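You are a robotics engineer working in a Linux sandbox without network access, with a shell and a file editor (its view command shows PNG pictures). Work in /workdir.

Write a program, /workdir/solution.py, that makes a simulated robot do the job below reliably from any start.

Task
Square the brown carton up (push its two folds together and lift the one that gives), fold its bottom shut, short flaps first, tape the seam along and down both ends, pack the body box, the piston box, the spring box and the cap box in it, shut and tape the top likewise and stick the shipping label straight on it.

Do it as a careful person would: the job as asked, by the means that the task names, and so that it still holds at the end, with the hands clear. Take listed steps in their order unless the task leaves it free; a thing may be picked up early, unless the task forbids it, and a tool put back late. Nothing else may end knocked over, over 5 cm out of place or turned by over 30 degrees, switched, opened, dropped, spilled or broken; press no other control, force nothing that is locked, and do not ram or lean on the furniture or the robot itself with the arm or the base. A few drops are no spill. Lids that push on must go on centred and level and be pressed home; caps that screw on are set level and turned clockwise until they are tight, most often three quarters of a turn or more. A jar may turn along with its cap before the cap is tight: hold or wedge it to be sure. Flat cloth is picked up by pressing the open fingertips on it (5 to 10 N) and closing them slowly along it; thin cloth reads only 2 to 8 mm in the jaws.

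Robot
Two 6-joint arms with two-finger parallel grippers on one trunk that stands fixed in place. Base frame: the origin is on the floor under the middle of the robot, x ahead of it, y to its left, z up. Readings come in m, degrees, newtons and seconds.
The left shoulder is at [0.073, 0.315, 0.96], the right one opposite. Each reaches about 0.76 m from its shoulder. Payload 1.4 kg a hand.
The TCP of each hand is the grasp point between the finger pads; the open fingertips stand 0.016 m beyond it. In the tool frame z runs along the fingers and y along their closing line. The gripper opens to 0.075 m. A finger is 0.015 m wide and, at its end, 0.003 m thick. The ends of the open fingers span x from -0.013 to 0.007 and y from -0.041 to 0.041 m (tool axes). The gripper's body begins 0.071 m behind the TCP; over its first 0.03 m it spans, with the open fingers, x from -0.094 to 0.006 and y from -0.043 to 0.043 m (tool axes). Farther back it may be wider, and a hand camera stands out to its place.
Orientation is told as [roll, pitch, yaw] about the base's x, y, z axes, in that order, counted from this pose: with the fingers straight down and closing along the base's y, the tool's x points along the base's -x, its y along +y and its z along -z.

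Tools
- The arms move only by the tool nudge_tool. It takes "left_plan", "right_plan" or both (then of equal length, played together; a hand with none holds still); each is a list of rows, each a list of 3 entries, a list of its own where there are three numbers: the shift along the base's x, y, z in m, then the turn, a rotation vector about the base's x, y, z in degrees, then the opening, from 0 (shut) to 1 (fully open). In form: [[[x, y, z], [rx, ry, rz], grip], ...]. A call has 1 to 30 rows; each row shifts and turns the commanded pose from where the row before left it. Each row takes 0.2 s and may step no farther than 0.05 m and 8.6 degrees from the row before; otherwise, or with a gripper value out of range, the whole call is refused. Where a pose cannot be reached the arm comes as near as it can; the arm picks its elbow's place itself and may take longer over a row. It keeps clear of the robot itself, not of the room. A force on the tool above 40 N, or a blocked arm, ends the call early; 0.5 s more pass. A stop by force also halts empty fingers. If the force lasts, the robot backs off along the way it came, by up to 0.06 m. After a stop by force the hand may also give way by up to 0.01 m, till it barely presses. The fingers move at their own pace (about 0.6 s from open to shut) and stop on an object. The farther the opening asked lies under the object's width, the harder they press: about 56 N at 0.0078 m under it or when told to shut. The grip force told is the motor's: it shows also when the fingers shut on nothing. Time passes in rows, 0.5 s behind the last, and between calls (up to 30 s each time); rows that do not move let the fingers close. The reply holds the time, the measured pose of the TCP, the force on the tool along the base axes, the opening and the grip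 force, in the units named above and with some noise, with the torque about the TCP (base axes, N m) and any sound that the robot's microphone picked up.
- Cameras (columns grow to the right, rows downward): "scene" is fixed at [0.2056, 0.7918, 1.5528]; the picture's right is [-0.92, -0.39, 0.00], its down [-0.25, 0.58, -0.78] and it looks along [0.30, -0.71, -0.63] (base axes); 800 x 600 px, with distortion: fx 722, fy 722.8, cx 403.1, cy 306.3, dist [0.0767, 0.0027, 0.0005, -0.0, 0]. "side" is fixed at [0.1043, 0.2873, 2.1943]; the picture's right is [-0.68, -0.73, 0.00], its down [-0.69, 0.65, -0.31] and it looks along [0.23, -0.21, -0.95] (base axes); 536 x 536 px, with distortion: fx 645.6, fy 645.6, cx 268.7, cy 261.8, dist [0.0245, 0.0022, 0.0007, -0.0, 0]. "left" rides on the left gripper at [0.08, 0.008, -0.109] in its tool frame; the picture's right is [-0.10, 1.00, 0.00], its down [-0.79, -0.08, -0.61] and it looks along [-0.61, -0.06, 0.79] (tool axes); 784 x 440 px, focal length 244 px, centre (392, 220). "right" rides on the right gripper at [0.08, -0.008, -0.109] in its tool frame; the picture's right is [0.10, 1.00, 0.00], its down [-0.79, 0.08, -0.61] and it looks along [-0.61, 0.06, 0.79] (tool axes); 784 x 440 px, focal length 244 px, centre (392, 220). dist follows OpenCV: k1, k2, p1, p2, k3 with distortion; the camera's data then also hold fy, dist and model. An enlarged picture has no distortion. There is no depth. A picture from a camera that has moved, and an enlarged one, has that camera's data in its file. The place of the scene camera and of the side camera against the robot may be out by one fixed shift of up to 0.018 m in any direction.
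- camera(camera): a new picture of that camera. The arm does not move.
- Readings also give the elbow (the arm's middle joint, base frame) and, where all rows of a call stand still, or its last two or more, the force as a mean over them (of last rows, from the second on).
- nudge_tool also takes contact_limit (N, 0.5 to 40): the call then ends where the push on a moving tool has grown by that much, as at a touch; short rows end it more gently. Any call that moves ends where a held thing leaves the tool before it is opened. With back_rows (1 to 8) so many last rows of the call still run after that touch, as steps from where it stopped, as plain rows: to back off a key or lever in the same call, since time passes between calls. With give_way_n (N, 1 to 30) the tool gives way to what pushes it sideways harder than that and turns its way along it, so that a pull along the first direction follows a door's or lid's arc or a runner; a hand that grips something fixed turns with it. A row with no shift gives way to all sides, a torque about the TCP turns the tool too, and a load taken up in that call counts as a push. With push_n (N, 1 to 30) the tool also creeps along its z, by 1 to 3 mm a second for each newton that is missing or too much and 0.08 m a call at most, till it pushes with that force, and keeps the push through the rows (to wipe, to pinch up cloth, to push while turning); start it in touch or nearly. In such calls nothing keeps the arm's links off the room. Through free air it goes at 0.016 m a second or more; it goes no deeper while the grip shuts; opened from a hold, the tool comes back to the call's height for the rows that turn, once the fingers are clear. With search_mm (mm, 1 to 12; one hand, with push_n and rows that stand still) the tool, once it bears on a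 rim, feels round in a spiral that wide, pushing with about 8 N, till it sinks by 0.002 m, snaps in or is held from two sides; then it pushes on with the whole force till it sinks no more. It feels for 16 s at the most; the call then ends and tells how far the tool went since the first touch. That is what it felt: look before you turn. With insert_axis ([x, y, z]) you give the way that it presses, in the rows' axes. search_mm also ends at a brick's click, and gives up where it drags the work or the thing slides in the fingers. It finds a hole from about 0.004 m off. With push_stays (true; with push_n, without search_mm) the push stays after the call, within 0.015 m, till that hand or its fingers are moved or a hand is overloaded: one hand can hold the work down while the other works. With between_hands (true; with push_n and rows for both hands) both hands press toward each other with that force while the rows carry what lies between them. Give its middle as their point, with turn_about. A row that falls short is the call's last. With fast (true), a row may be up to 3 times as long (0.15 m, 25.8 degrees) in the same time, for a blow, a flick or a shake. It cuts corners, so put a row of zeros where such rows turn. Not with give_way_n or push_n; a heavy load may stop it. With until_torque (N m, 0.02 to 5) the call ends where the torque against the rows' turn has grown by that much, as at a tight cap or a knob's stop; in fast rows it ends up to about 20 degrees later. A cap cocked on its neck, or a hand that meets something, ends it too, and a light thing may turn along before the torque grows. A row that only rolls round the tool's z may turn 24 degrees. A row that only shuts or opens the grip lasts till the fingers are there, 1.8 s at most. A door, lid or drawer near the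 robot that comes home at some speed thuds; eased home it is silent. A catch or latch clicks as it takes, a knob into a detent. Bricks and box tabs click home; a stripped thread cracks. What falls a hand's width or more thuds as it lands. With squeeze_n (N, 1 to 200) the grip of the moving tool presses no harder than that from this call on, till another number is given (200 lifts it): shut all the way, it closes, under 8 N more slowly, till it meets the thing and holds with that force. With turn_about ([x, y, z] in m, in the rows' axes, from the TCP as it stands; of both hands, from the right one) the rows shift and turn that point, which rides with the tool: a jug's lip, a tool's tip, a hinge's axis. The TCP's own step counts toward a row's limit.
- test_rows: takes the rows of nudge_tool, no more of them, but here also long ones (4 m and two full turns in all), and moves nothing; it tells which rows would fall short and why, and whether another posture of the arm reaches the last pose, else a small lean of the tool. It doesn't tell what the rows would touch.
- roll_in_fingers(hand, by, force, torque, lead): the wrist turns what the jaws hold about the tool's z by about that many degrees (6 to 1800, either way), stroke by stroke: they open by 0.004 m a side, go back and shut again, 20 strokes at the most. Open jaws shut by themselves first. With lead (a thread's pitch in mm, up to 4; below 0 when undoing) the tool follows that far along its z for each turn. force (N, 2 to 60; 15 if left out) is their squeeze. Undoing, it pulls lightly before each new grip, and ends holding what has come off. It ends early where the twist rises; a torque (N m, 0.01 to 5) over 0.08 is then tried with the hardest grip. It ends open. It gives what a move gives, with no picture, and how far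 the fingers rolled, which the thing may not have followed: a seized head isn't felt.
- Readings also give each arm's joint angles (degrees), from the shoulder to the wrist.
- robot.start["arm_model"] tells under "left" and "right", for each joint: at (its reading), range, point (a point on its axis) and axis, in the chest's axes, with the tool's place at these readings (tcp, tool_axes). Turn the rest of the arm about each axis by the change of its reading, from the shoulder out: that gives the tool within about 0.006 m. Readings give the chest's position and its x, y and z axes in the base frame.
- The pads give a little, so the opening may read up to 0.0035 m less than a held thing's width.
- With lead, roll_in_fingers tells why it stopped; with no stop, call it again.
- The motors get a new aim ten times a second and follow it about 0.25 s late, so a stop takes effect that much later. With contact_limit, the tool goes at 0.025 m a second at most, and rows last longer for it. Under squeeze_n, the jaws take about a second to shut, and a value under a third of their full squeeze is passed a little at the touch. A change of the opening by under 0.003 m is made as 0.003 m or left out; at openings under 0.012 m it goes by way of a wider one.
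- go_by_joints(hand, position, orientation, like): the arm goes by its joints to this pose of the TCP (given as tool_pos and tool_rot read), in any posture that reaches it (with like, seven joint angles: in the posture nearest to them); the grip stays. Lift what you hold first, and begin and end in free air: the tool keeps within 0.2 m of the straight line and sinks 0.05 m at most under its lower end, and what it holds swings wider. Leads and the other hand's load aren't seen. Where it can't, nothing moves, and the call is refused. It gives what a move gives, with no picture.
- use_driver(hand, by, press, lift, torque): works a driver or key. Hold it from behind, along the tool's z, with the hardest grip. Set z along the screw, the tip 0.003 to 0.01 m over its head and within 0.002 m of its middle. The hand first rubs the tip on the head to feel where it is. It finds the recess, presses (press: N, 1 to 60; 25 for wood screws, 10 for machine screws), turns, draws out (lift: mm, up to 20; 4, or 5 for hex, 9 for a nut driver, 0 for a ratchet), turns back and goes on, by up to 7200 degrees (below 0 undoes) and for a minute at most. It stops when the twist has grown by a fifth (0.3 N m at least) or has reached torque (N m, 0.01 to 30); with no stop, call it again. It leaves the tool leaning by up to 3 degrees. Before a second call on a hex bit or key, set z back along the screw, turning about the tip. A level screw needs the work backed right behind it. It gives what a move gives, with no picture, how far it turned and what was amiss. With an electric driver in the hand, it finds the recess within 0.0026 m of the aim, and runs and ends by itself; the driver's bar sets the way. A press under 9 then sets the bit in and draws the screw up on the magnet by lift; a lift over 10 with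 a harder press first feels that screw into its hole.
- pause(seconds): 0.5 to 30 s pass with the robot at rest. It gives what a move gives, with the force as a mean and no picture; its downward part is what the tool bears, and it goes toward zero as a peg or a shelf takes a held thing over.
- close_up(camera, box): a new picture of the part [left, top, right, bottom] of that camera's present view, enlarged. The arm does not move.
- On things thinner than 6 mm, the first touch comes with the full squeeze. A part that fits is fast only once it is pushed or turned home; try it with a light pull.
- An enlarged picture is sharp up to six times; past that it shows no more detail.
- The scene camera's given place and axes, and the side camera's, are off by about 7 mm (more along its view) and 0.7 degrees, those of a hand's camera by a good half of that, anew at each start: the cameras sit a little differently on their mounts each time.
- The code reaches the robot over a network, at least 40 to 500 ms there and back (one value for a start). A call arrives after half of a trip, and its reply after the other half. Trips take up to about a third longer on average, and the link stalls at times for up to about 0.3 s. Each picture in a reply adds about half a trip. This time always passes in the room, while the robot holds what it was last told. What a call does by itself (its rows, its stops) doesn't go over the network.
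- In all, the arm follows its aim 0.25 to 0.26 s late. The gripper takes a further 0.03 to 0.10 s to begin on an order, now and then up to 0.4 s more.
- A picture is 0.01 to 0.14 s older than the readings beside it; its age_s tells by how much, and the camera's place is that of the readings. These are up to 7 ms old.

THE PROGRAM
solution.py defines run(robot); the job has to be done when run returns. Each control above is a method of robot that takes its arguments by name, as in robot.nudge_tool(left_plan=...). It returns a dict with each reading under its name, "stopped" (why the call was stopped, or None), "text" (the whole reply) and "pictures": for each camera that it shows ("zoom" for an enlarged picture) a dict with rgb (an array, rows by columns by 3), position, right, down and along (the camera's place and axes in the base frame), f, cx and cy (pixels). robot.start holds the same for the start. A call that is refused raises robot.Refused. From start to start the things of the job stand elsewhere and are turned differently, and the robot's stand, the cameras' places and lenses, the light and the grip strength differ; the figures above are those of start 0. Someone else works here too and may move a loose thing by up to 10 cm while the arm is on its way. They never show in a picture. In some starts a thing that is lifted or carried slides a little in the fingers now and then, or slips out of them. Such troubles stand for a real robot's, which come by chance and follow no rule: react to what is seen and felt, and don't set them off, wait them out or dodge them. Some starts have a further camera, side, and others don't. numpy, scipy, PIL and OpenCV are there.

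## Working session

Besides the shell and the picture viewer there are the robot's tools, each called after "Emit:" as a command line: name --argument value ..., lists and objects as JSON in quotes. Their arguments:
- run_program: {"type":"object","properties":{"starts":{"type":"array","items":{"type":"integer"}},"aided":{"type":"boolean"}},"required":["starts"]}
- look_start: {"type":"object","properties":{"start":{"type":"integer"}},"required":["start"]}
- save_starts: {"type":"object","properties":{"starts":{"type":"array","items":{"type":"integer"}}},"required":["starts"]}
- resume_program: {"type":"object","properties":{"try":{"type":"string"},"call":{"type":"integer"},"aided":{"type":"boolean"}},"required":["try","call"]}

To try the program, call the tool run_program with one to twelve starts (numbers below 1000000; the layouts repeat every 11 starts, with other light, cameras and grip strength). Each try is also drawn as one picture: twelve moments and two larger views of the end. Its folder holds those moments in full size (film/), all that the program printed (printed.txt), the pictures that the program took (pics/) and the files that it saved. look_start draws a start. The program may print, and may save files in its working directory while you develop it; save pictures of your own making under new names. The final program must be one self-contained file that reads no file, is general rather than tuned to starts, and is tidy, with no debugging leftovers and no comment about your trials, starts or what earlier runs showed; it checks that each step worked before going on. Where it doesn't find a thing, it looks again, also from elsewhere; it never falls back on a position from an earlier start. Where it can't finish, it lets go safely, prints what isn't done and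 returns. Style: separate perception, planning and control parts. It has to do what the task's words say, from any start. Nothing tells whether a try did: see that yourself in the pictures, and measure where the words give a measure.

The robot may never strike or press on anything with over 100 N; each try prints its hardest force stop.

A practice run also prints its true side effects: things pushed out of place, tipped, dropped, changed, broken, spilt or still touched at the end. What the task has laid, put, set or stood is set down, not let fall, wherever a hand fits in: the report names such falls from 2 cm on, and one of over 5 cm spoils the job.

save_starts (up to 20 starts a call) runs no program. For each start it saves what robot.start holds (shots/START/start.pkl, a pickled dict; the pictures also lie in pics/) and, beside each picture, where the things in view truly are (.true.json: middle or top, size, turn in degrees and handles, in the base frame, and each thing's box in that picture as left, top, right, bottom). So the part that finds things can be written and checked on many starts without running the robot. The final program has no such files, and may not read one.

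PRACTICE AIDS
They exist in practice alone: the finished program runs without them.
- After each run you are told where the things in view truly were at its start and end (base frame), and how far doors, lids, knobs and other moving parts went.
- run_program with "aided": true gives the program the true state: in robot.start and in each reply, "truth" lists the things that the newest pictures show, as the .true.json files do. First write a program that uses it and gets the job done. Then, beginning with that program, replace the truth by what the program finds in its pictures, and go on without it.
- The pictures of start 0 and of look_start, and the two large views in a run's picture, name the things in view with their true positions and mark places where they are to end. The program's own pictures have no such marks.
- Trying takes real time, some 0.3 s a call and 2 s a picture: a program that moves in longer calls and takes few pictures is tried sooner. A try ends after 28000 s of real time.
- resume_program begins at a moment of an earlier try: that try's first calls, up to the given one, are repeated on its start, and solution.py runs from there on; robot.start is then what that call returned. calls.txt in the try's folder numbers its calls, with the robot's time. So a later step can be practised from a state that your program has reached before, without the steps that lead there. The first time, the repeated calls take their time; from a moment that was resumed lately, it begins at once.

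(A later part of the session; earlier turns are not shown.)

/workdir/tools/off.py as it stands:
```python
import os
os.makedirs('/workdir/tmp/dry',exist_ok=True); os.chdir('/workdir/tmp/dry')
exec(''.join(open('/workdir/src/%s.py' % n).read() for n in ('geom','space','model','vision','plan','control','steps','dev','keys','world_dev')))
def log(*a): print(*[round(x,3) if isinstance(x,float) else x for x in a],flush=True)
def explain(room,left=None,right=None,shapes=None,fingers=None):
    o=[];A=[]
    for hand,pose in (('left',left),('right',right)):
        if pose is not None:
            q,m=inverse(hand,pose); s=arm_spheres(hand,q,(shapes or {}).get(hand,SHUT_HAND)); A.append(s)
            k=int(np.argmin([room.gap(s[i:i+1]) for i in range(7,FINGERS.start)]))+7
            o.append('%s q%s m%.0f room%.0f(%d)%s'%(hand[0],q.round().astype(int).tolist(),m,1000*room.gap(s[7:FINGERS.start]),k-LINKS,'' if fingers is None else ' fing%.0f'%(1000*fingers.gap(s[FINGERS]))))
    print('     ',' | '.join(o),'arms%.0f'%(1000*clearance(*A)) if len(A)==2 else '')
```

```bash
cd /workdir && cat src/control.py src/world_dev.py src/model.py
```

```text
# ---------------------------------------------------------------------------
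# Control
# ---------------------------------------------------------------------------

JOINT_DRAG = np.array([0.22, 0.9, 0.45, 0.45, 0.58, 0.42])
NO_FORCE = np.zeros(3)
MAX_GIVE, HIDDEN_GIVE = 0.105, 0.0007


class Failed(Exception):
    """A step of the job did not work."""


class Arms:
    """Moves the two soft arms, aiming off so that they stand where wanted and push as wanted."""

    def __init__(self, robot):
        self.robot = robot
        self.reading = robot.start
        self.offset = {hand: np.zeros(6) for hand in SIDE}
        self.order = {hand: self._told(hand) for hand in SIDE}
        self.goal = {hand: (self.pose(hand), NO_FORCE) for hand in SIDE}
        self.drag = {hand: np.zeros(6) for hand in SIDE}
        self.trim = {hand: np.zeros(6) for hand in SIDE}
        self.grip = {hand: min(1.0, self.width(hand) / FULL_OPENING) for hand in SIDE}
        self.point = {hand: FINGERTIP for hand in SIDE}
        self.load = {hand: None for hand in SIDE}
        self.held = {hand: None for hand in SIDE}
        self.astray = set()
        self.sounds = ''

    def _told(self, hand):
        return Pose(self.reading[hand + '_tool_pos'], from_rpy(self.reading[hand + '_tool_rot']))

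    def joints(self, hand):
        return inverse(hand, self._told(hand))[0] + self.offset[hand]

    def pose(self, hand):
        return forward(hand, self.joints(hand))

    def tip(self, hand):
        return self.pose(hand) * self.point[hand]

    def touch(self, hand):
        """Where the tip of a pushing hand is: the links give a little, which the readings do not show."""
        return self.tip(hand) - HIDDEN_GIVE * self.goal[hand][1]

    def width(self, hand):
        return self.reading[hand + '_width']

    def force(self, hand):
        return np.array(self.reading[hand + '_force'], float)

    def heard(self, sound):
        """Whether there was this sound since the last time of asking."""
        sounds, self.sounds = self.sounds, ''
        return sound in sounds

    def shape(self, hand):
        return hand_spheres(self.width(hand), self.held[hand])

    def spheres(self, hand):
        return arm_spheres(hand, self.joints(hand), self.shape(hand))

    def _aimed(self, hand, q, step, force):
        """The order under which the arm, arriving by this step, stands at q and pushes with this force."""
        self.drag[hand] = np.clip(self.drag[hand] + step / 0.15, -1, 1)
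        slope = jacobian(hand, q, self.point[hand])[:3]
        torque = slope.T @ force
        torque *= MAX_GIVE / max(MAX_GIVE, np.linalg.norm(slope @ (torque / JOINT_STIFFNESS)))
        if self.load[hand] is not None:
            middle, weight = self.load[hand]
            torque = torque + jacobian(hand, q, middle)[2] * weight
        q = q - self.offset[hand] + np.degrees(torque / JOINT_STIFFNESS) + JOINT_DRAG * self.drag[hand] + self.trim[hand]
        return forward(hand, np.clip(q, JOINT_RANGE[:, 0] + 0.5, JOINT_RANGE[:, 1] - 0.5))

    def _play(self, ways, grips, hold, **options):
        """Run lists of (joint angles, force), one for each moving hand. Tells whether they ran to the end."""
        orders = {hand: [] for hand in ways}
        for hand, way in ways.items():
            last = inverse(hand, self.goal[hand][0])[0]
            for q, force in way:
                orders[hand].append(self._aimed(hand, q, q - last, force))
                last = q
            self.goal[hand] = (forward(hand, last), way[-1][1])
            self.grip[hand] = grips.get(hand, self.grip[hand])
        plans = {hand: [] for hand in ways}
        for k in range(len(next(iter(orders.values())))):
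            gaps = [self.order[hand].gap(orders[hand][k]) for hand in ways]
            n = max(1, *(math.ceil(max(distance / 0.049, angle / 8.4)) for distance, angle in gaps))
            for hand in ways:
                a, b = self.order[hand], orders[hand][k]
                row = [((b.p - a.p) / n).tolist(), (rotvec(b.R @ a.R.T) / n).tolist(), float(self.grip[hand])]
                plans[hand] += [row] * n
                self.order[hand] = b
        for hand in ways:
            plans[hand] += [[[0.0] * 3, [0.0] * 3, float(self.grip[hand])]] * hold
        for k in range(0, len(next(iter(plans.values()))), 30):
            self.reading = self.robot.nudge_tool(**{hand + '_plan': plans[hand][k:k + 30] for hand in ways}, **options)
            self.sounds += ''.join(line for line in self.reading['text'].splitlines() if line.startswith('heard'))
            short = 'out of reach' in self.reading['text']
            if self.reading['stopped'] or short:
                for hand in ways:
                    self.order[hand], self.goal[hand] = self._told(hand), (self.pose(hand), NO_FORCE)
                self.astray |= set(ways) if short else set()
                trace(self, ways)  #DEV
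                return False
        trace(self, ways)  #DEV
        return True

    def move(self, left=None, right=None, grips=None, step=0.03, turn=6.0, hold=1, **options):
        """Go in straight lines through poses, or (pose, force) pairs; two hands keep in step."""
        grips = grips or {}
        keys = {hand: [key if isinstance(key, tuple) else (key, NO_FORCE) for key in (way if isinstance(way, list) else [way])]
                for hand, way in (('left', left), ('right', right)) if way is not None}
        count = max([len(way) for way in keys.values()] + [1])
        for hand in grips:
            keys.setdefault(hand, [self.goal[hand]])
        keys = {hand: [self.goal[hand]] + way + way[-1:] * (count - len(way)) for hand, way in keys.items()}
        ways = {hand: [] for hand in keys}
        for k in range(count):
            legs = {hand: way[k:k + 2] for hand, way in keys.items()}
            n = max(1, *(math.ceil(max(*(np.array(a.gap(b)) / (step, turn)), np.linalg.norm(g - f) / 2.5) - 1e-6)
                         for (a, f), (b, g) in legs.values()))
            for hand, ((a, f), (b, g)) in legs.items():
                ways[hand] += [(inverse(hand, a.toward(b, s))[0], f + s * (g - f)) for s in np.arange(1, n + 1) / n]
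        return self._play(ways, grips, hold, **options)

    def steer(self, keys, extra, spare):
        """Go to each hand's (pose, expected force), pushing with `extra` besides, and correct that by the miss, up to `spare`."""
        if not self.move(**{hand: (pose, force + extra.get(hand, NO_FORCE)) for hand, (pose, force) in keys.items()}, hold=0):
            raise Failed('an arm was stopped')
        for hand, (pose, _) in keys.items():
            slope = jacobian(hand, self.joints(hand), self.point[hand])[:3]
            give = slope / JOINT_STIFFNESS @ slope.T + 0.001 * np.eye(3)
            force = extra.get(hand, NO_FORCE) + 0.7 * np.linalg.solve(give, pose * self.point[hand] - self.tip(hand))
            extra[hand] = force * spare / max(spare, np.linalg.norm(force))

    def push(self, hold=1, **forces):
        """Push with these forces from where the hands stand."""
        return self.move(**{hand: (self.pose(hand), force) for hand, force in forces.items()}, hold=hold)

    def settle(self, *hands, within=0.0015):
        """Correct the aim of hands in free air till they stand where they were sent."""
        for _ in range(3):
            errors = {hand: inverse(hand, self.goal[hand][0])[0] - self.joints(hand) for hand in hands
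                      if np.linalg.norm(self.goal[hand][0] * self.point[hand] - self.tip(hand)) > within}
            if not errors:
                return
            for hand, error in errors.items():
                onward = error * self.drag[hand] > 0.05
                self.trim[hand] = np.clip(self.trim[hand] + np.where(onward, error, 0), -1.5, 1.5)
                self.drag[hand] = np.where(np.abs(error) > 0.1, np.sign(error), self.drag[hand])
            self.move(**{hand: self.goal[hand] for hand in errors}, hold=0)

    def set_grip(self, hold=3, **grips):
        return self.move(grips=grips, hold=hold)

    def wait(self, seconds):
        self.reading = self.robot.pause(seconds=seconds)

    def travel(self, room, left=None, right=None, grips=None):
        """Go through free air to these poses, round the room's blocks and each other."""
        grips = grips or {}
        goals = {hand: pose for hand, pose in (('left', left), ('right', right)) if pose is not None}
        for hand in self.astray & set(goals):
            told = self._told(hand)
            self.reading = self.robot.go_by_joints(hand=hand, position=told.p.tolist(), orientation=to_rpy(told.R).tolist())
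            self.order[hand] = told
            self.astray.discard(hand)
        for hand in goals:
            self.trim[hand] = np.zeros(6)
        shapes = {hand: hand_spheres(max(self.width(hand), FULL_OPENING * grips.get(hand, 0)), self.held[hand]) for hand in SIDE}
        options = []
        for turns in itertools.permutations(goals):
            spheres, ways, gap = {hand: self.spheres(hand) for hand in SIDE}, {}, 1.0
            for hand in turns:
                ways[hand], least = route(hand, self.pose(hand), goals[hand], room, shapes[hand], spheres[OTHER[hand]])
                spheres[hand], gap = arm_spheres(hand, ways[hand][-1], shapes[hand]), min(gap, least)
            options.append((gap, ways))
            if gap > 0.012:
                break
        gap, ways = max(options, key=lambda option: option[0])
        if gap < 0.012: log('   !! route gap', round(gap, 3), list(ways))  #DEV
        if gap < -0.01:
            raise Failed('there is no free way for the arms')
        count = max(len(way) for way in ways.values())
        together = {hand: way + way[-1:] * (count - len(way)) for hand, way in ways.items()}
        legs = [{hand: way} for hand, way in ways.items()]
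        if len(ways) == 2 and all(clearance(arm_spheres('left', a, shapes['left']), arm_spheres('right', b, shapes['right'])) > 0.05
                                  for a, b in zip(together['left'], together['right'])):
            legs = [together]
        for leg in legs:
            if not self._play({hand: [(q, NO_FORCE) for q in way] for hand, way in leg.items()}, grips, 1):
                raise Failed('an arm was stopped on its way')

    def picture(self, camera, box=None):
        reply = self.robot.camera(camera=camera) if box is None else self.robot.close_up(camera=camera, box=[int(v) for v in box])
        seen(self, reply)  #DEV
        return reply['pictures'][camera if box is None else 'zoom']


class World:
    """Development stand-in for perception: the truth."""
    GUN = {0: (0.595, -0.225, 0), 7: (0.467, -0.293, 0), 9: (0.535, -0.29, 0)}
    OFFSETS = {5: ([0, 0, -.35, .95, -.3, .5], [.4, .3, 0, -.9, .65, -1.7]), 3: ([.5, -.3, .5, .4, 1.3, 1], [.3, -.6, .8, -2.3, -1.2, -1.8])}

    def __init__(self, n):
        L = dict(_LAYOUT[n % 11]); L.setdefault('grey goods tray', {'centre': np.mean([L[k]['centre'] for k in GOODS], 0) - (0, 0, 0.017), 'yaw': -90}); P = lambda k: Pose(L[k]['centre'], rot(Z, L[k]['yaw']))
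        self.n = n
        self.tray, self.label = P('grey goods tray'), P('shipping label')
        self.goods = {k: P(k) for k in GOODS}
        self.gun = P('red tape gun') if 'red tape gun' in L else Pose((*self.GUN[n % 11][:2], 0.769), rot(Z, self.GUN[n % 11][2]))
        self.carton, self.opening, self.flaps = P('brown carton'), 2.0, {}
        self.edge = self.tray.p[0] - 0.16; self.gun_home = self.gun

    def fixtures(self):
        x, y = self.tray.p[0], self.label.p[1]
        board = Box(Pose((x + 0.25, self.tray.p[1] - 0.30, TABLE_Z), rot(Y, 25)) * Pose((0.05, 0, 0.18)), (0.05, 0.26, 0.19))
        return TRUNK + [board, Box(self.tray, TRAY_HALF), Box(self.label * Pose((0, 0.013, -0.0375)), FEEDER_HALF + (0, 0.013, 0)),
                        Box(Pose((x + 0.215, self.tray.p[1] - 0.645 - 0.15, TABLE_Z)), (0.125, 0.15, 0.08)), Box(Pose((0.5, y - 0.22 - 0.2, 1.0)), (1, 0.2, 1))]

    def clutter(self, gun=True):
        return self.fixtures() + [Box(pose, GOODS_HALF) for pose in self.goods.values()] + (gun_boxes(self.gun) if gun and self.gun else [])

    def carton_boxes(self):
        return list(carton_boxes(self.carton, self.opening, self.flaps).values())

    def room(self, gun=True):
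        return Room([TABLE] + self.clutter(gun) + self.carton_boxes())

    def see_gun(self, arms):
        for cam in ('side', 'scene', 'right'):
            F = {t['name']: t for t in arms.robot.camera(camera=cam).get('truth') or []}
            if DRY: return
            if 'red tape gun' in F:
                t = F['red tape gun']; log('   gun', t['centre'], t['yaw'], t['tilt'], 'expected', self.gun and self.gun.p, self.gun and round(heading(self.gun.R[:, 0])))
                if self.gun: self.gun = Pose(t['centre'], rot(Z, t['yaw']))
                return

    def standing(self):
        return abs(self.carton.R[2, 1]) > 0.7

    def see_goods(self, arms):
        F = {t['name']: t for t in arms.robot.camera(camera='side').get('truth') or []}
        if DRY: return
        for k in GOODS:
            if k in F:
                t = F[k]
                if k in self.goods and np.linalg.norm(self.goods[k].p - t['centre']) > 0.0005: log('   goods', k, t['centre'], t['yaw'], t['tilt'])
                self.goods[k] = Pose(t['centre'], rot(Z, t['yaw']))

    def see_carton(self, arms):
        r = arms.robot.camera(camera='side')
        if DRY: self.opening = 90 if self.opening > 2 or arms.goal["left"][1][2] < -10 else 2; return
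        F = {t['name'].replace('brown carton ', ''): t for t in r['truth']}
        if 'left wall' in T: self.opening = T['left wall']['now']
        if 'left wall' not in F and 'back wall' in F: self.opening = 180 - F['back wall']['now']
        for w in ('front', 'back', 'left', 'right'):
            for e, name in ((-1, 'bottom'), (1, 'top')):
                if '%s %s flap' % (w, name) in T: self.flaps[w, e] = T['%s %s flap' % (w, name)]['now']
        B = carton_boxes(Pose(), self.opening, self.flaps); a, b = [], []
        for k, box in B.items():
            name = 'brown carton' if k == 'front' else k + ' wall' if isinstance(k, str) else '%s %s flap' % (k[0], 'top' if k[1] > 0 else 'bottom')
            if name in F: a.append(box.frame.p); b.append(F[name]['centre'])
        a, b = np.array(a), np.array(b)
        u, _, v = np.linalg.svd((b - b.mean(0)).T @ (a - a.mean(0))); R = u @ np.diag([1, 1, np.linalg.det(u @ v)]) @ v
        self.carton = Pose(b.mean(0) - R @ a.mean(0), R)
        log('   carton', self.carton.p, 'x', R[:, 0].round(2), 'y', R[:, 1].round(2), 'open %.0f' % self.opening, ' '.join('%s%s=%.0f' % (w.replace('back', 'k')[0], 'bt'[e > 0], v) for (w, e), v in sorted(self.flaps.items(), key=lambda i: i[0][::-1]) if abs(v) > 1.5), 'n', len(a), 'fit %.4f' % np.abs(self.carton * a - b).max())
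DRY = os.getcwd().endswith('dry')


# ---------------------------------------------------------------------------
# The things of the job
# ---------------------------------------------------------------------------

CARD = 0.004
LENGTH, WIDTH, DEPTH, FLAP = 0.21, 0.15, 0.096, 0.076
SHORT_INSET, SHORT_GAP = 0.004, 0.003
GOODS = {'body box': 'red', 'piston box': 'green', 'spring box': 'yellow', 'cap box': 'blue'}
GOODS_HALF = vec(0.024, 0.044, 0.017)


def wall_frames(opening):
    """Each wall's middle on its inner face, in the carton's axes: x round the tube, y along it, z inward.

    The carton's axes lie in the middle of its front wall, whose bottom flap is at -y and whose inside faces +z."""
    up = vec(math.cos(math.radians(opening)), 0, math.sin(math.radians(opening)))
    a, b = vec(-LENGTH / 2, 0, CARD / 2), vec(LENGTH / 2, 0, CARD / 2)
    return {'front': Pose((a + b) / 2), 'right': Pose(b + WIDTH / 2 * up, rot(Y, -opening)),
            'back': Pose((a + b) / 2 + WIDTH * up, rot(Y, 180)), 'left': Pose(a + WIDTH / 2 * up, rot(Y, 180 - opening))}


def carton_boxes(pose, opening, flaps):
    """The walls and flaps as blocks. `flaps` gives the inward fold of each (wall, end); the bottom end is -1."""
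    boxes = {}
    for wall, frame in wall_frames(opening).items():
        short = wall in ('left', 'right')
        half_span, half_depth = (WIDTH if short else LENGTH) / 2, DEPTH / 2 - SHORT_INSET * short
        frame = pose * frame
        boxes[wall] = Box(frame * Pose((0, 0, -CARD / 2)), (half_span, half_depth, CARD / 2))
        for end in (-1, 1):
            hinge = frame * Pose((0, end * half_depth, 0), rot(X, end * flaps.get((wall, end), 0.0)))
            boxes[wall, end] = Box(hinge * Pose((0, end * FLAP / 2, -CARD / 2)), (half_span - SHORT_GAP * short, FLAP / 2, CARD / 2))
    return boxes


TRAY_HALF = vec(0.095, 0.125, 0.0055)
FEEDER_HALF = vec(0.06, 0.059, 0.0375)
LABEL_HALF = vec(0.038, 0.057, 0.0003)
GUN_HEIGHT = 0.029
ROLL, ROLLER, HANDLE = vec(0.03, 0.008, 0), vec(0.142, -0.052, 0), vec(-0.093, -0.015, 0)


def gun_boxes(pose):
    """The tape gun as blocks. Its axes: x from the handle to the nose, z along the axle of the roll."""
    roll = [Box(Pose(ROLL, rot(Z, angle)), (0.052, 0.030, GUN_HEIGHT)) for angle in (0, 60, 120)]
    nose = Box(Pose((0.115, -0.032, 0), rot(Z, -35)), (0.045, 0.015, GUN_HEIGHT))
    return [box.moved(pose) for box in roll + [nose, Box(Pose(HANDLE), (0.0625, 0.011, 0.017))]]
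```

```bash
cd /workdir && cat src/dev.py src/keys.py tools/mk.sh exp/a9.py; cat tmp/q9.py
```

```text
# ---- development helpers ----
from PIL import Image
import pickle, time, sys, os
np.set_printoptions(precision=3, suppress=True, linewidth=170)
_LOG = open('log.txt', 'w')
T = {}
_N = [0]
def log(*a):
    print(*[round(x, 3) if isinstance(x, float) else x for x in a], file=_LOG, flush=True)
def truth(r):
    T.update({t['name'].replace('brown carton ', ''): t for t in r.get('truth') or []})
class Counted:
    def __init__(self, robot, n=0):
        self._r = robot; self.start = robot.start; self.Refused = robot.Refused; _N[0] = n; truth(robot.start)
    def __getattr__(self, name):
        def call(**kw):
            r = getattr(self._r, name)(**kw); _N[0] += 1; truth(r); return r
        return call
def angles():
    t = T
    if 'brown carton' in t:
        log('      ', ' '.join('%s=%.0f' % (''.join(w[0] for w in n.replace('back', 'k').split()[:2]), t[n]['now']) for n in sorted(t, key=lambda n: n.split()[1:2]) if 'now' in t[n] and (abs(t[n]['now']) > 1.5) and n not in ('back wall', 'right wall')), '|', *[t['brown carton'][k] for k in ('centre', 'yaw', 'tilt')])
QUIET = [False]; WORLD = []
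def trace(arms, ways):
    r = arms.reading
    f = lambda v, k=1: ' '.join('%.0f' % (k * x) for x in v)
    out = []
    for h, way in ways.items():
        P, W = arms.pose(h), forward(h, way[-1][0])
        out.append('%s %s e %s/%s F %s w%.0f' % (h[0].upper(), f(P.p, 1000), f(P.p - W.p, 1000), f(rotvec(P.R @ W.R.T)), f(r[h + '_force']), 1000 * r[h + '_width']))
        m = min(inverse(h, forward(h, q))[1] for q, _ in way)
        if m < 2: log('   !! margin', _N[0], h, round(m, 1), way[-1][0].round())
    if not QUIET[0]: log(_N[0], sys._getframe(3).f_code.co_name[:8], 't%.0f' % r['clock'], ' | '.join(out))
    extra = [l[:150] for l in r['text'].split('\n') if l and not l.startswith(('left_', 'right_', 'chest', 'clock', 'left joints', 'right joints', 'stops so far'))]
    if extra or r['stopped']:
        log('   !! STOP' if r['stopped'] else '   !', _N[0], (r['stopped'] or '')[:110], extra)
    n = len(next(iter(ways.values())))
    c = min(clearance(*[arm_spheres(h, ways[h][i][0] if h in ways else arms.joints(h), arms.shape(h)) for h in SIDE]) for i in range(n))
    if WORLD and sys._getframe(3).f_code.co_name not in ('steer', 'bend', 'push', 'lift_fold', 'pinch', 'carry_by_flap', 'fold_long_flaps', 'fold_short_flaps'):
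        room = WORLD[0].room()
        for h, way in ways.items():
            g = min(room.gap(arm_spheres(h, q, arms.shape(h))[7:FINGERS.start]) for q, _ in way[-1:] + way[::3])
            if g < 0: log('   !! body', _N[0], sys._getframe(3).f_code.co_name, h, round(g, 3))
    if c < 0.02: log('   !! arms', _N[0], round(c, 3))
def seen(arms, reply):
    pass
_CAMS = {}
def project(pic, pts):
    d = np.atleast_2d(pts) - pic['position']; z = d @ pic['along']
    return np.c_[pic['cx'] + pic['f'] * (d @ pic['right']) / z, pic['cy'] + pic['f'] * (d @ pic['down']) / z]
def keep(arms, pic, name):
    Image.fromarray(pic['rgb']).save(name + '.png')
    pickle.dump({'pic': {k: v for k, v in pic.items() if k != 'rgb'}, 'state': {k: v for k, v in arms.reading.items() if k not in ('pictures', 'truth')}, 'truth': dict(T)}, open(name + '.pkl', 'wb'))
def shot(arms, cam, name):
    pic = arms.picture(cam); keep(arms, pic, name); return pic
def zoom(arms, cam, point, radius, name):
    if cam not in _CAMS:
        _CAMS[cam] = (arms.robot.start.get('pictures') or {}).get(cam) or arms.picture(cam)
    pic = _CAMS[cam]
    u, v = project(pic, point)[0]
    s = radius * pic['f'] / np.linalg.norm(point - pic['position'])
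    H, W = pic['rgb'].shape[:2]
    sx, sy = min(s * W / H, W / 2), min(s, H / 2)
    u, v = np.clip(u, sx, W - sx), np.clip(v, sy, H - sy)
    keep(arms, arms.picture(cam, [u - sx, v - sy, u + sx, v + sy]), name)
def _pack(v):
    if isinstance(v, Pose): return ('Pose', v.p, v.R)
    if isinstance(v, dict): return {k: _pack(x) for k, x in v.items()}
    if isinstance(v, (tuple, list)): return type(v)(_pack(x) for x in v)
    if type(v).__module__ not in ('builtins', 'numpy') and hasattr(v, '__dict__'): return ('Obj', type(v).__name__, _pack(vars(v)))
    return v
def _unpack(v):
    if isinstance(v, tuple) and len(v) == 3 and isinstance(v[0], str) and v[0] == 'Pose': return Pose(v[1], v[2])
    if isinstance(v, tuple) and len(v) == 3 and isinstance(v[0], str) and v[0] == 'Obj':
        o = object.__new__(globals()[v[1]]); vars(o).update(_unpack(v[2])); return o
    if isinstance(v, dict): return {k: _unpack(x) for k, x in v.items()}
    if isinstance(v, (tuple, list)): return type(v)(_unpack(x) for x in v)
    return v
def checkpoint(name, arms, state):
    log('== checkpoint', name, 'call', _N[0])
    pickle.dump(_pack({'n': _N[0], 'arms': {k: v for k, v in vars(arms).items() if k not in ('robot', 'reading')}, 'state': state, 'T': dict(T)}), open('cp_%s.pkl' % name, 'wb'))
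def restore(run, name, arms):
    S = _unpack(pickle.load(open('/workdir/runs/%s/cp_%s.pkl' % (run, name), 'rb')))
    vars(arms).update(S['arms']); _N[0] = S['n']
    if os.getcwd().endswith('dry'):
        arms.robot._r.P = dict(arms.order); arms.reading = arms.robot._r.reply()
    for k, v in S['T'].items(): T.setdefault(k, v)
    return S['state']

_KEYS = {0: [0.2056, 0.7918, 1.5528, 0.2538, 0.5938, 0.9582], 1: [0.6667, 0.6412, 1.4247, 0.3357, 0.2093, 0.956], 2: [-0.3847, 1.2484, 1.7444, 0.2827, 0.2784, 0.9558], 3: [-0.1093, -0.4008, 1.565, 0.3243, 0.3323, 0.9904], 4: [-0.2505, 1.2318, 1.7143, 0.3405, 0.2046, 0.9569], 5: [0.3639, 1.1421, 1.7744, 0.2176, 0.6128, 0.9584], 6: [0.8767, 0.5492, 1.5259, 0.2608, 0.3736, 0.9979], 7: [0.8378, 0.4897, 1.5965, 0.2957, 0.2599, 0.9924], 8: [0.4226, 0.9347, 1.4274, 0.2426, 0.5993, 0.9581], 9: [0.9343, 0.7797, 1.4111, 0.2409, 0.4875, 1.0124], 10: [0.7355, 0.9219, 1.3944, 0.1611, 0.5373, 1.0195], 11: [0.8774, 0.7008, 1.414, 0.3118, 0.3092, 0.9561], 12: [0.5661, 0.7485, 1.6052, 0.2928, 0.5612, 0.9578], 13: [-0.3397, 1.2593, 1.768, 0.2882, 0.337, 0.9562], 14: [0.821, 0.5429, 1.6875, 0.324, 0.3771, 0.9827], 15: [0.9595, 0.3911, 1.5251, 0.3234, 0.2311, 1.0115], 16: [0.2775, 0.722, 1.6784, 0.2157, 0.6135, 0.9584], 17: [0.2176, -0.4604, 1.676, 0.2777, 0.4247, 1.0287], 18: [0.6002, 0.6339, 1.5565, 0.2904, 0.2651, 0.9562], 19: [0.4613, 0.773, 1.4734, 0.3357, 0.2826, 0.9563]}
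def which(robot):
    k = np.r_[robot.start['pictures']['scene']['position'], robot.start['left_tool_pos']]
    return min(_KEYS, key=lambda n: np.linalg.norm(k - _KEYS[n]))

_LAYOUT = {0: {'brown carton': {'centre': [0.534, 0.087, 0.742], 'yaw': -106.0, 'tilt': 0}, 'body box': {'centre': [0.487, 0.387, 0.762], 'yaw': -88.0, 'tilt': 0}, 'piston box': {'centre': [0.487, 0.299, 0.762], 'yaw': -93.0, 'tilt': 0}, 'spring box': {'centre': [0.609, 0.387, 0.762], 'yaw': -91.0, 'tilt': 0}, 'cap box': {'centre': [0.609, 0.299, 0.762], 'yaw': -87.0, 'tilt': 0}, 'shipping label': {'centre': [0.502, -0.382, 0.815], 'yaw': -115.0, 'tilt': 0}, 'grey goods tray': {'centre': [0.548, 0.343, 0.745], 'yaw': -90.0, 'tilt': 0}}, 1: {'brown carton': {'centre': [0.421, 0.009, 0.742], 'yaw': -69.0, 'tilt': 0}, 'body box': {'centre': [0.393, 0.293, 0.762], 'yaw': -88.0, 'tilt': 0}, 'piston box': {'centre': [0.393, 0.205, 0.762], 'yaw': -93.0, 'tilt': 0}, 'spring box': {'centre': [0.515, 0.292, 0.762], 'yaw': -91.0, 'tilt': 0}, 'cap box': {'centre': [0.515, 0.204, 0.762], 'yaw': -87.0, 'tilt': 0}, 'shipping label': {'centre': [0.381, -0.491, 0.815], 'yaw': -101.0, 'tilt': 0}, 'grey goods tray': {'centre': [0.454, 0.248, 0.745], 'yaw': -90.0, 'tilt': 0}, 'red tape gun': {'centre': [0.481, -0.298, 0.769], 'yaw': -2.0, 'tilt': 0}}, 2: {'brown carton': {'centre': [0.398, 0.115, 0.742], 'yaw': -84.0, 'tilt': 0}, 'body box': {'centre': [0.33, 0.384, 0.762], 'yaw': -89.0, 'tilt': 0}, 'piston box': {'centre': [0.328, 0.296, 0.762], 'yaw': -94.0, 'tilt': 0}, 'spring box': {'centre': [0.452, 0.381, 0.762], 'yaw': -92.0, 'tilt': 0}, 'cap box': {'centre': [0.45, 0.293, 0.762], 'yaw': -88.0, 'tilt': 0}, 'shipping label': {'centre': [0.331, -0.387, 0.815], 'yaw': -80.0, 'tilt': 0}, 'grey goods tray': {'centre':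 [0.39, 0.339, 0.745], 'yaw': -91.0, 'tilt': 0}, 'red tape gun': {'centre': [0.423, -0.217, 0.769], 'yaw': 1.0, 'tilt': 0}}, 3: {'brown carton': {'centre': [0.42, 0.167, 0.742], 'yaw': -78.0, 'tilt': 0}, 'body box': {'centre': [0.387, 0.437, 0.762], 'yaw': -88.0, 'tilt': 0}, 'piston box': {'centre': [0.387, 0.349, 0.762], 'yaw': -93.0, 'tilt': 0}, 'spring box': {'centre': [0.509, 0.437, 0.762], 'yaw': -91.0, 'tilt': 0}, 'cap box': {'centre': [0.509, 0.349, 0.762], 'yaw': -87.0, 'tilt': 0}, 'shipping label': {'centre': [0.422, -0.337, 0.815], 'yaw': -97.0, 'tilt': 0}, 'grey goods tray': {'centre': [0.448, 0.393, 0.745], 'yaw': -90.0, 'tilt': 0}, 'red tape gun': {'centre': [0.461, -0.164, 0.769], 'yaw': -3.0, 'tilt': 0}}, 4: {'brown carton': {'centre': [0.458, 0.032, 0.742], 'yaw': 19.0, 'tilt': 0}, 'body box': {'centre': [0.388, 0.326, 0.762], 'yaw': -83.0, 'tilt': 0}, 'piston box': {'centre': [0.396, 0.239, 0.762], 'yaw': -88.0, 'tilt': 0}, 'spring box': {'centre': [0.51, 0.336, 0.762], 'yaw': -86.0, 'tilt': 0}, 'cap box': {'centre': [0.517, 0.249, 0.762], 'yaw': -82.0, 'tilt': 0}, 'shipping label': {'centre': [0.424, -0.428, 0.815], 'yaw': -103.0, 'tilt': 0}, 'grey goods tray': {'centre': [0.453, 0.288, 0.745], 'yaw': -85.0, 'tilt': 0}, 'red tape gun': {'centre': [0.472, -0.261, 0.769], 'yaw': 6.0, 'tilt': 0}}, 5: {'brown carton': {'centre': [0.545, 0.173, 0.742], 'yaw': -88.0, 'tilt': 0}, 'body box': {'centre': [0.437, 0.437, 0.762], 'yaw': -88.0, 'tilt': 0}, 'piston box': {'centre': [0.437, 0.349, 0.762], 'yaw': -93.0, 'tilt': 0}, 'spring box': {'centre': [0.559, 0.437, 0.762], 'yaw': -91.0, 'tilt': 0}, 'cap box': {'centre': [0.559, 0.349, 0.762], 'yaw': -87.0, 'tilt': 0}, 'shipping label': {'centre': [0.433, -0.351, 0.815], 'yaw': -106.0, 'tilt': 0}, 'red tape gun':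 {'centre': [0.538, -0.175, 0.769], 'yaw': -2.0, 'tilt': 0}, 'grey goods tray': {'centre': [0.498, 0.393, 0.745], 'yaw': -90.0, 'tilt': 0}}, 6: {'brown carton': {'centre': [0.403, 0.165, 0.742], 'yaw': -90.0, 'tilt': 0}, 'body box': {'centre': [0.337, 0.437, 0.762], 'yaw': -88.0, 'tilt': 0}, 'piston box': {'centre': [0.337, 0.349, 0.762], 'yaw': -93.0, 'tilt': 0}, 'spring box': {'centre': [0.459, 0.437, 0.762], 'yaw': -91.0, 'tilt': 0}, 'cap box': {'centre': [0.459, 0.349, 0.762], 'yaw': -87.0, 'tilt': 0}, 'shipping label': {'centre': [0.377, -0.33, 0.815], 'yaw': -90.0, 'tilt': 0}, 'grey goods tray': {'centre': [0.398, 0.393, 0.745], 'yaw': -90.0, 'tilt': 0}, 'red tape gun': {'centre': [0.443, -0.185, 0.769], 'yaw': 0.0, 'tilt': 0}}, 7: {'brown carton': {'centre': [0.422, 0.057, 0.742], 'yaw': -72.0, 'tilt': 0}, 'body box': {'centre': [0.387, 0.341, 0.762], 'yaw': -89.0, 'tilt': 0}, 'piston box': {'centre': [0.385, 0.253, 0.762], 'yaw': -94.0, 'tilt': 0}, 'spring box': {'centre': [0.509, 0.339, 0.762], 'yaw': -92.0, 'tilt': 0}, 'cap box': {'centre': [0.507, 0.251, 0.762], 'yaw': -88.0, 'tilt': 0}, 'shipping label': {'centre': [0.429, -0.471, 0.815], 'yaw': -83.0, 'tilt': 0}, 'grey goods tray': {'centre': [0.447, 0.296, 0.745], 'yaw': -91.0, 'tilt': 0}}, 8: {'brown carton': {'centre': [0.455, 0.102, 0.742], 'yaw': -72.0, 'tilt': 0}, 'body box': {'centre': [0.437, 0.387, 0.762], 'yaw': -88.0, 'tilt': 0}, 'piston box': {'centre': [0.437, 0.299, 0.762], 'yaw': -93.0, 'tilt': 0}, 'spring box': {'centre': [0.559, 0.387, 0.762], 'yaw': -91.0, 'tilt': 0}, 'cap box': {'centre': [0.559, 0.299, 0.762], 'yaw': -87.0, 'tilt': 0}, 'shipping label': {'centre': [0.435, -0.424, 0.815], 'yaw': -98.0, 'tilt': 0}, 'red tape gun': {'centre': [0.522, -0.212, 0.769], 'yaw': 10.0, 'tilt': 0},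 'grey goods tray': {'centre': [0.498, 0.343, 0.745], 'yaw': -90.0, 'tilt': 0}}, 9: {'brown carton': {'centre': [0.478, 0.003, 0.742], 'yaw': -99.0, 'tilt': 0}, 'body box': {'centre': [0.437, 0.287, 0.762], 'yaw': -88.0, 'tilt': 0}, 'piston box': {'centre': [0.437, 0.199, 0.762], 'yaw': -93.0, 'tilt': 0}, 'spring box': {'centre': [0.559, 0.287, 0.762], 'yaw': -91.0, 'tilt': 0}, 'cap box': {'centre': [0.559, 0.199, 0.762], 'yaw': -87.0, 'tilt': 0}, 'shipping label': {'centre': [0.425, -0.48, 0.815], 'yaw': -107.0, 'tilt': 0}}, 10: {'brown carton': {'centre': [0.505, 0.207, 0.742], 'yaw': -66.0, 'tilt': 0}, 'body box': {'centre': [0.44, 0.49, 0.762], 'yaw': -88.0, 'tilt': 0}, 'piston box': {'centre': [0.439, 0.402, 0.762], 'yaw': -93.0, 'tilt': 0}, 'spring box': {'centre': [0.562, 0.489, 0.762], 'yaw': -91.0, 'tilt': 0}, 'cap box': {'centre': [0.561, 0.401, 0.762], 'yaw': -87.0, 'tilt': 0}, 'shipping label': {'centre': [0.437, -0.316, 0.815], 'yaw': -106.0, 'tilt': 0}, 'red tape gun': {'centre': [0.576, -0.1, 0.769], 'yaw': 0.0, 'tilt': 0}}}
def layout(d, n):
    for k, v in _LAYOUT[n % 11].items():
        d.T.setdefault(k, v)
#!/bin/bash
# mk.sh files : build an experiment into solution.py
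cd /workdir; cat src/geom.py src/space.py src/model.py src/vision.py src/plan.py src/control.py src/steps.py src/dev.py src/keys.py src/world_dev.py exp/m1.py "$@" > solution.py; python3 -m py_compile solution.py
def run(robot):
    P, arms, world, cp = begin(robot, ('050_start5', 'short2'))
    try:
        P.taping_grasp = gun_grasp(1, 8, -0.06); world.goods = {}
        P.carry_by_flap(*Taping.place(world, P.taping_grasp, 1), kind=FlapSliding); cp('turned2')
        P.fold_long_flaps(); cp('long2')
        P.tape_seam(); cp('taped2')
        peek(P, 'right', world.label.p, world.label.p + (-0.1, 0.15, 0.03), 'label1')
        peek(P, 'right', world.label.p, world.label.p + (-0.12, 0.0, 0.15), 'label2')
        peek_tape(P)
    except (Failed, AssertionError) as e:
        log('!! FAILED', e)
exec(open('/workdir/tools/off.py').read())
import sys,time
k=int(sys.argv[1])
for n in range(k,11,2):
  world=World(n); print('layout',n,'edge',round(world.edge,3),'tray y',world.tray.p[1]); stand,grasp=plan_gun_stand(world); world.gun=stand; world.opening=90
  for end in (-1,1):
    world.flaps={(w,-1):90 for w in wall_frames(90)} if end>0 else {}; world.flaps.update({('left',end):85,('right',end):85})
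    if end>0: world.goods={}
    place=Taping.place(world,grasp,end); world.carton=standing_pose(*place)
    p,m=LongFolding.plan(world,90); Taping.plan(world,grasp,p.seam_hand(90)[0])
```

```bash
cd /workdir && cat src/space.py && sed -n 1,205p src/geom.py | grep -n "^def \|^class \|^[A-Z_, ]* = " 
```

```text
# ---------------------------------------------------------------------------
# Planning: room for the arms
# ---------------------------------------------------------------------------

TABLE_Z = 0.74
FULL_OPENING = 0.075
FINGERTIP = vec(0, 0, 0.016)

# Spheres (x, y, z in the tool's axes, radius) that stand for one shut finger and for the rest of the hand.
FINGER_SPHERES = np.array([
    [0.0005, 0.001, 0.010, 0.006], [-0.005, 0.001, -0.002, 0.010], [-0.007, 0.003, -0.023, 0.013], [-0.027, 0.003, -0.025, 0.010],
    [-0.008, 0.011, -0.052, 0.015], [-0.040, 0.010, -0.046, 0.014], [-0.063, 0.012, -0.056, 0.013], [-0.084, 0.013, -0.063, 0.012]])
PALM_SPHERES = np.array([
    [-0.012, 0.026, -0.078, 0.020], [-0.012, -0.026, -0.078, 0.020], [-0.076, 0.026, -0.078, 0.020],
    [-0.076, -0.026, -0.078, 0.020], [-0.046, 0, -0.098, 0.042], [-0.044, 0, -0.135, 0.034],
    [0.010, 0, -0.123, 0.012], [0.048, 0, -0.123, 0.012], [0.087, 0, -0.121, 0.023]])
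LINK_SHARES = np.array([(1 - s) * np.eye(4)[i] + s * np.eye(4)[i + 1]
                        for i, n in enumerate((5, 6, 2)) for s in np.linspace(0, 1, n + 1)[1:]])
LINKS = len(LINK_SHARES) + 1
FINGERS = slice(LINKS + len(PALM_SPHERES), LINKS + len(PALM_SPHERES) + 2 * len(FINGER_SPHERES))
KNUCKLES = FINGERS.start + np.flatnonzero(np.tile(FINGER_SPHERES[:, 2] < -0.02, 2))


class Box:
    """A block in the room: its middle and axes, and its half sizes."""

    def __init__(self, frame, half):
        self.frame, self.half = frame, np.array(half, float)

    def moved(self, pose):
        return Box(pose * self.frame, self.half)

    def corners(self):
        return self.frame * (self.half * np.array([(x, y, z) for x in (-1, 1) for y in (-1, 1) for z in (-1, 1)]))


class Room:
    """A set of blocks to keep clear of."""

    def __init__(self, boxes, base=None):
        parts = [np.array(part) for part in zip(*[([box.frame.p], box.frame.R, [box.half]) for box in boxes])]
        if base is not None:
            parts = [np.concatenate(pair) for pair in zip(parts, (base.middles, base.axes, base.halves))]
        self.middles, self.axes, self.halves = parts

    def plus(self, boxes):
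        return Room(boxes, self)

    def gap(self, spheres):
        """Least gap between the spheres and the blocks."""
        over = np.abs((spheres[:, :3] - self.middles) @ self.axes) - self.halves
        outside = np.sqrt((np.maximum(over, 0) ** 2).sum(axis=2)) + np.minimum(over.max(axis=2), 0)
        return (outside - spheres[:, 3]).min()


TABLE = Box(Pose((0.7, 0, TABLE_Z - 0.2)), (0.5, 1.2, 0.2))
TRUNK = [Box(Pose((0, 0, 0.70)), (0.13, 0.44, 0.225)), Box(Pose((-0.02, 0, 1.4)), (0.07, 0.07, 0.5))]


def hand_spheres(opening=0.0, held=None):
    """The hand at this opening (m), with the spheres of what it holds, in the tool's axes."""
    finger = FINGER_SPHERES + (0, opening / 2, 0, 0)
    return np.vstack([PALM_SPHERES, finger, finger * (1, -1, 1, 1)] + ([] if held is None else [held]))


SHUT_HAND, OPEN_HAND = hand_spheres(), hand_spheres(FULL_OPENING)


def arm_spheres(hand, q, shape=SHUT_HAND):
    """Spheres (x, y, z, radius) that stand for the arm and its hand at these joint angles."""
    tool, points, axes = chain(hand, q)
    spheres = np.empty((LINKS + len(shape), 4))
    spheres[:LINKS - 1, :3], spheres[:LINKS, 3] = LINK_SHARES @ points[1:5], 0.044
    spheres[LINKS - 1, :3] = points[4] + 0.048 * SIDE[hand] * axes[4]
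    spheres[LINKS:, :3], spheres[LINKS:, 3] = tool * shape[:, :3], shape[:, 3]
    return spheres


def clearance(a, b):
    """Least gap between two sets of spheres."""
    return (np.sqrt(((a[:, None, :3] - b[None, :, :3]) ** 2).sum(axis=2)) - a[:, None, 3] - b[None, :, 3]).min()


def ease(room, left=None, right=None, shapes=None, fingers=None):
    """How freely the arms stand at these poses: 1 is ample, 0 is just enough.

    The fingers, which are meant to touch the work, are only kept clear of the room `fingers`."""
    marks, arms = [], []
    for hand, pose in (('left', left), ('right', right)):
        if pose is not None:
            q, margin = inverse(hand, pose)
            spheres = arm_spheres(hand, q, (shapes or {}).get(hand, SHUT_HAND))
            marks += [(margin - 4) / 14, (room.gap(spheres[7:FINGERS.start]) - 0.005) / 0.025,
                      (room.gap(spheres[KNUCKLES]) + 0.001) / 0.008]
            if len(spheres) > FINGERS.stop and fingers is not None:
                marks.append((fingers.gap(spheres[FINGERS.stop:]) - 0.005) / 0.02)
            if fingers is not None:
                marks.append(fingers.gap(spheres[FINGERS]) / 0.015)
            spheres[FINGERS, 3] -= 0.008
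            arms.append(spheres)
    if len(arms) == 2:
        marks.append((clearance(*arms) - 0.035) / 0.04)
    return blend(marks)


def blend(marks):
    """One mark for many: a little under the least of them."""
    marks = np.asarray(marks, float)
    return marks.min() - math.log(np.exp(8 * (marks.min() - marks)).sum()) / 8


def best(score, bounds, rounds=30, tries=2, enough=0.8):
    """The parameters within the bounds that score highest, by an evolution strategy, and their score."""
    low, high = np.array(bounds, float).T
    chance, count = np.random.default_rng(0), 12 + 3 * len(low)
    weights = np.log(count // 3 + 0.5) - np.log(np.arange(count // 3) + 1)
    weights /= weights.sum()
    top, top_mark = None, -np.inf
    for _ in range(tries):
        middle, spread = np.full(len(low), 0.5), np.eye(len(low)) * 0.09
        for k in range(rounds):
            trials = middle + chance.normal(size=(count * (1 if k else 3), len(low))) @ np.linalg.cholesky(spread).T
            trials = np.clip(trials, 0, 1)
            marks = np.array([score(*(low + trial * (high - low))) for trial in trials])
            order = np.argsort(-marks)[:len(weights)]
            if marks[order[0]] > top_mark:
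                top, top_mark = trials[order[0]], marks[order[0]]
            steps = trials[order] - middle
            middle, spread = middle + weights @ steps, 0.65 * spread + 0.35 * (steps.T * weights) @ steps
            if k > 4 and marks[order[0]] - marks[order[-1]] < 0.015:
                break
        if top_mark > enough:
            break
    return low + top * (high - low), top_mark


def standing_off(room, hand, pose, shift, shape=SHUT_HAND):
    """A free pose for the hand, as near as may be to this pose shifted."""
    def score(*values):
        free = ease(room, **{hand: nudged(pose.shifted(shift), values)}, shapes={hand: shape}, fingers=room)
        return blend([free, 0.5]) - 15 * np.linalg.norm(values[:3]) - 0.02 * np.linalg.norm(values[3:])

    values, mark = best(score, [(-0.025, 0.025)] * 3 + [(-15, 15)] * 3, 10, 1)
    return nudged(pose.shifted(shift), values if mark > score(*[0] * 6) else [0] * 6)


def sweep(stations, step=7.0):
    """Joint angles along straight lines between these, no farther apart than the step."""
    out = [stations[0]]
    for a, b in zip(stations, stations[1:]):
        n = max(1, math.ceil(np.abs((b - a) * (1.5, 1.5, 1.3, 1, 1, 0.7)).max() / step))
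        out += [a + (b - a) * (i + 1) / n for i in range(n)]
    return out


def route(hand, start, goal, room, shape, other):
    """Joint angles for a way through free air past the room and the other arm's spheres, and its least gap."""
    def gap(q):
        spheres = arm_spheres(hand, q, shape)
        return min(room.gap(spheres[7:]), clearance(spheres, other) - 0.025)

    ends = [inverse(hand, pose)[0] for pose in (start, goal)]
    slack = [max(0.0, 0.025 - gap(q)) for q in ends]

    def least(stations):
        way = sweep(stations)
        spare = [max(s * max(0.0, 1 - np.abs(q - end).max() / 14) for s, end in zip(slack, ends)) for q in way]
        return min(gap(q) + s for q, s in zip(way, spare))

    def detour(*p):
        vias = [inverse(hand, Pose(pose.p + p[i:i + 3], pose.toward(far, p[i + 3]).R))
                for pose, far, i in ((start, goal, 0), (goal, start, 4))]
        return [ends[0], vias[0][0], vias[1][0], ends[1]], min(vias[0][1], vias[1][1])

    def score(*p):
        stations, margin = detour(*p)
        if margin < -10:
            return margin / 14 - 5
        return blend([(margin - 4) / 8, least(stations) / 0.02, 1.4]) - 5e-4 * np.abs(np.diff(stations, axis=0)).sum()

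    stations = ends
    if least(stations) < 0.02:
        values, _ = best(score, [(-0.14, 0.1), (-0.16, 0.16), (-0.02, 0.2), (0, 0.5)] * 2, 8, 2, 0.4)
        if detour(*values)[1] > 2:
            stations = max(stations, detour(*values)[0], key=least)
    return sweep(stations), least(stations)
11:X, Y, Z = np.eye(3)
12:TOOL_DOWN = np.diag([-1.0, 1.0, -1.0])
15:def vec(*values):
19:def unit(v):
24:def cross(a, b):
28:def rot(axis, degrees):
32:def rotvec(matrix):
37:def from_rotvec(degrees):
41:def wrap(degrees, period=360.0):
45:def heading(v):
49:def level(degrees):
53:class Pose:
92:def nudged(pose, values):
97:def from_rpy(rpy):
101:def to_rpy(R):
105:def axes_zx(z, x):
112:def axes_zy(z, y):
118:def aim(yaw, lean=0.0, roll=0.0):
127:SIDE = {'left': 1.0, 'right': -1.0}
128:OTHER = {'left': 'right', 'right': 'left'}
129:SHOULDER_Z = 0.96
130:UPPER_ARM, FOREARM, FOREARM_RISE, WRIST, HAND, FINGER_OFFSET = 0.264, 0.245, 0.06, 0.074, 0.1663, 0.044
131:JOINT_RANGE = np.array([[-148, 173], [-88, 118], [2, 175], [-88, 88], [2, 178], [-118, 118]], float)
134:def arm_base(hand):
138:def chain(hand, q):
165:def forward(hand, q):
169:def inverse(hand, pose):
199:JOINT_STIFFNESS = np.array([80.0, 80.0, 80.0, 10.0, 10.0, 10.0])
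202:def jacobian(hand, q, point):
```

```bash
cd /workdir
ls -t exp | head -30; for r in 022 027 028 049 050; do echo "--- $r"; sed -n '/^def run(robot)/,$p' runs/${r}_start5/solution.py | head -20; done; cat tools/dry.py; cat tools/off.py
```

```text
l1.py
l2.py
a9.py
a8.py
a7.py
a6.py
a5.py
m1.py
a2.py
a4.py
h1.py
a3.py
a1.py
e14.py
e13.py
e12.py
e11.py
e10.py
e9.py
gunlib.py
e8.py
e7.py
e6.py
e5.py
e4.py
e3.py
e2.py
e1.py
--- 022
def run(robot):
    P, arms, world, cp = begin(robot)
    try:
        P.turn_gun_round(); cp('gun')
        P.place_blank(); cp('blank')
        P.square_up(); cp('square')
        P.carry(standing_pose(*work_place(world), -1), [-90]); cp('up')
        P.fold_short_flaps(); cp('short')
        zoom(arms, 'scene', world.carton * BODY_MIDDLE, 0.2, 'short')
        P.fold_long_flaps(); cp('long')
        zoom(arms, 'scene', world.carton * BODY_MIDDLE, 0.2, 'long')
    except Failed as e:
        log('!! FAILED', e)
--- 027
def run(robot):
    P, arms, world, cp = begin(robot, ('025_start5', 'square'))
    try:
        P.carry_by_flap(standing_pose(0.47, 0, 160, -1)); cp('up')
        assert DRY or world.carton.R[2, 1] < -0.95
        P.carry_by_flap(standing_pose(0.46, 0.02, 90, -1)); cp('turned')
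        plan, _ = ShortFolding.plan(world, 135)
        P.meet_flaps(plan, dict.fromkeys(SIDE, SHORT_OPENING / FULL_OPENING))
        F = 2.0; last = 0
        for k in range(22):
            folds = {h: world.flaps[upper_flap(world.carton, plan.WAYS[h])] for h in SIDE}
            fold = min(folds.values())
            if DRY: fold = 7 * k
            if k and fold - last < 5: F += 2
            last = fold
            if fold > 131 or F > 18: break
            log('  F', F, 'aim', fold + 12)
            arms.move(**{h: (pose, F * inward) for h in SIDE for pose, inward in [plan.hand(h, min(135, fold + 12))]}, step=0.01)
            world.see_carton(arms)
            assert DRY or world.opening > 65
--- 028
def run(robot):
    P, arms, world, cp = begin(robot, ('027_start5', 'short'))
    try:
        P.carry_by_flap(standing_pose(0.47, 0.0, 158, -1)); cp('placed')
        P.fold_long_flaps(); cp('long')
        zoom(arms, 'scene', world.carton * BODY_MIDDLE, 0.2, 'long')
        assert DRY or min(world.flaps[w, -1] for w in ('front', 'back')) > 75
        P.tape_seam(); cp('taped')
    except (Failed, AssertionError) as e:
        log('!! FAILED', e)
--- 049
def run(robot):
    P, arms, world, cp = begin(robot, ('039_start5', 'taped'))
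    try:
        P.tip_over(); cp('over')
        assert DRY or abs(world.carton.R[2, 0]) > 0.98
        P.carry_by_flap(0.44, 0.06, 76, 1); cp('placed')
        assert DRY or np.linalg.norm((world.carton * BODY_MIDDLE)[:2] - (0.44, 0.06)) < 0.03
        P.pack_all(); cp('packed')
    except (Failed, AssertionError) as e:
        log('!! FAILED', e)
--- 050
def run(robot):
    P, arms, world, cp = begin(robot, ('049_start5', 'placed'))
    try:
        P.pack_all(); cp('packed')
        P.fold_short_flaps(); cp('short2')
        P.carry_by_flap(0.46, 0.03, 160, 1, kind=FlapSliding); cp('turned2')
        P.fold_long_flaps(); cp('long2')
        P.tape_seam(); cp('taped2')
    except (Failed, AssertionError) as e:
        log('!! FAILED', e)
"""dry.py start : run solution.py against a kinematic stand-in (static truth, start pictures)"""
import sys, os, pickle, json, glob, runpy
sys.path.insert(0,'/workdir/src')
from geom import *
n=int(sys.argv[1]); st=pickle.load(open(f'/workdir/shots/{n}/start.pkl','rb'))
truth={}
for f in glob.glob(f'/workdir/shots/{n}/pics/*.true.json'):
    for t in json.load(open(f))['things']: truth[t['name']]=t
class R:
    class Refused(Exception): pass
    def __init__(s):
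        s.start=dict(st,truth=list(truth.values())); s.P={h:Pose(st[h+'_tool_pos'],from_rpy(st[h+'_tool_rot'])) for h in SIDE}; s.t=0; s.w={h:0.075 for h in SIDE}; s.n=0
    def reply(s,pics={}):
        r=dict(s.start,stopped=None,text='clock',clock=s.t,pictures=pics); s.n+=1
        for h in SIDE: r[h+'_tool_pos']=s.P[h].p; r[h+'_tool_rot']=to_rpy(s.P[h].R); r[h+'_width']=s.w[h]
        return r
    def nudge_tool(s,**kw):
        for h in SIDE:
            rows=kw.get(h+'_plan') or []
            assert len(rows)<=30
            for p,w,g in rows:
                assert np.linalg.norm(p)<=0.05 and np.linalg.norm(w)<=8.6 and 0<=g<=1,(p,w,g)
                s.P[h]=Pose(s.P[h].p+p,from_rotvec(w)@s.P[h].R); s.w[h]=max(0.075*g,0.02 if h=="right" and s.P[h].p[2]<0.8 and s.w[h]<0.06 and s.w[h]>0.015 else 0)
        s.t+=0.5+0.2*max(len(kw.get(h+'_plan') or []) for h in SIDE)
        return s.reply()
    def go_by_joints(s,hand,position,orientation,**kw):
        s.P[hand]=Pose(position,from_rpy(orientation)); s.t+=3; return s.reply()
    def camera(s,camera): return s.reply({camera:st['pictures'][camera]})
    def close_up(s,camera,box): return s.reply({'zoom':st['pictures'][camera]})
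    def pause(s,seconds): s.t+=seconds; return s.reply()
os.makedirs('/workdir/tmp/dry',exist_ok=True); os.chdir('/workdir/tmp/dry')
r=R(); runpy.run_path('/workdir/solution.py')['run'](r)
print('start',n,'calls',r.n,'t',round(r.t)); os.system('grep -h "!!" log.txt | cut -c1-110 | head -12')
import os
os.makedirs('/workdir/tmp/dry',exist_ok=True); os.chdir('/workdir/tmp/dry')
exec(''.join(open('/workdir/src/%s.py' % n).read() for n in ('geom','space','model','vision','plan','control','steps','dev','keys','world_dev')))
def log(*a): print(*[round(x,3) if isinstance(x,float) else x for x in a],flush=True)
def explain(room,left=None,right=None,shapes=None,fingers=None):
    o=[];A=[]
    for hand,pose in (('left',left),('right',right)):
        if pose is not None:
            q,m=inverse(hand,pose); s=arm_spheres(hand,q,(shapes or {}).get(hand,SHUT_HAND)); A.append(s)
            k=int(np.argmin([room.gap(s[i:i+1]) for i in range(7,FINGERS.start)]))+7
            o.append('%s q%s m%.0f room%.0f(%d)%s'%(hand[0],q.round().astype(int).tolist(),m,1000*room.gap(s[7:FINGERS.start]),k-LINKS,'' if fingers is None else ' fing%.0f'%(1000*fingers.gap(s[FINGERS]))))
    print('     ',' | '.join(o),'arms%.0f'%(1000*clearance(*A)) if len(A)==2 else '')
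```

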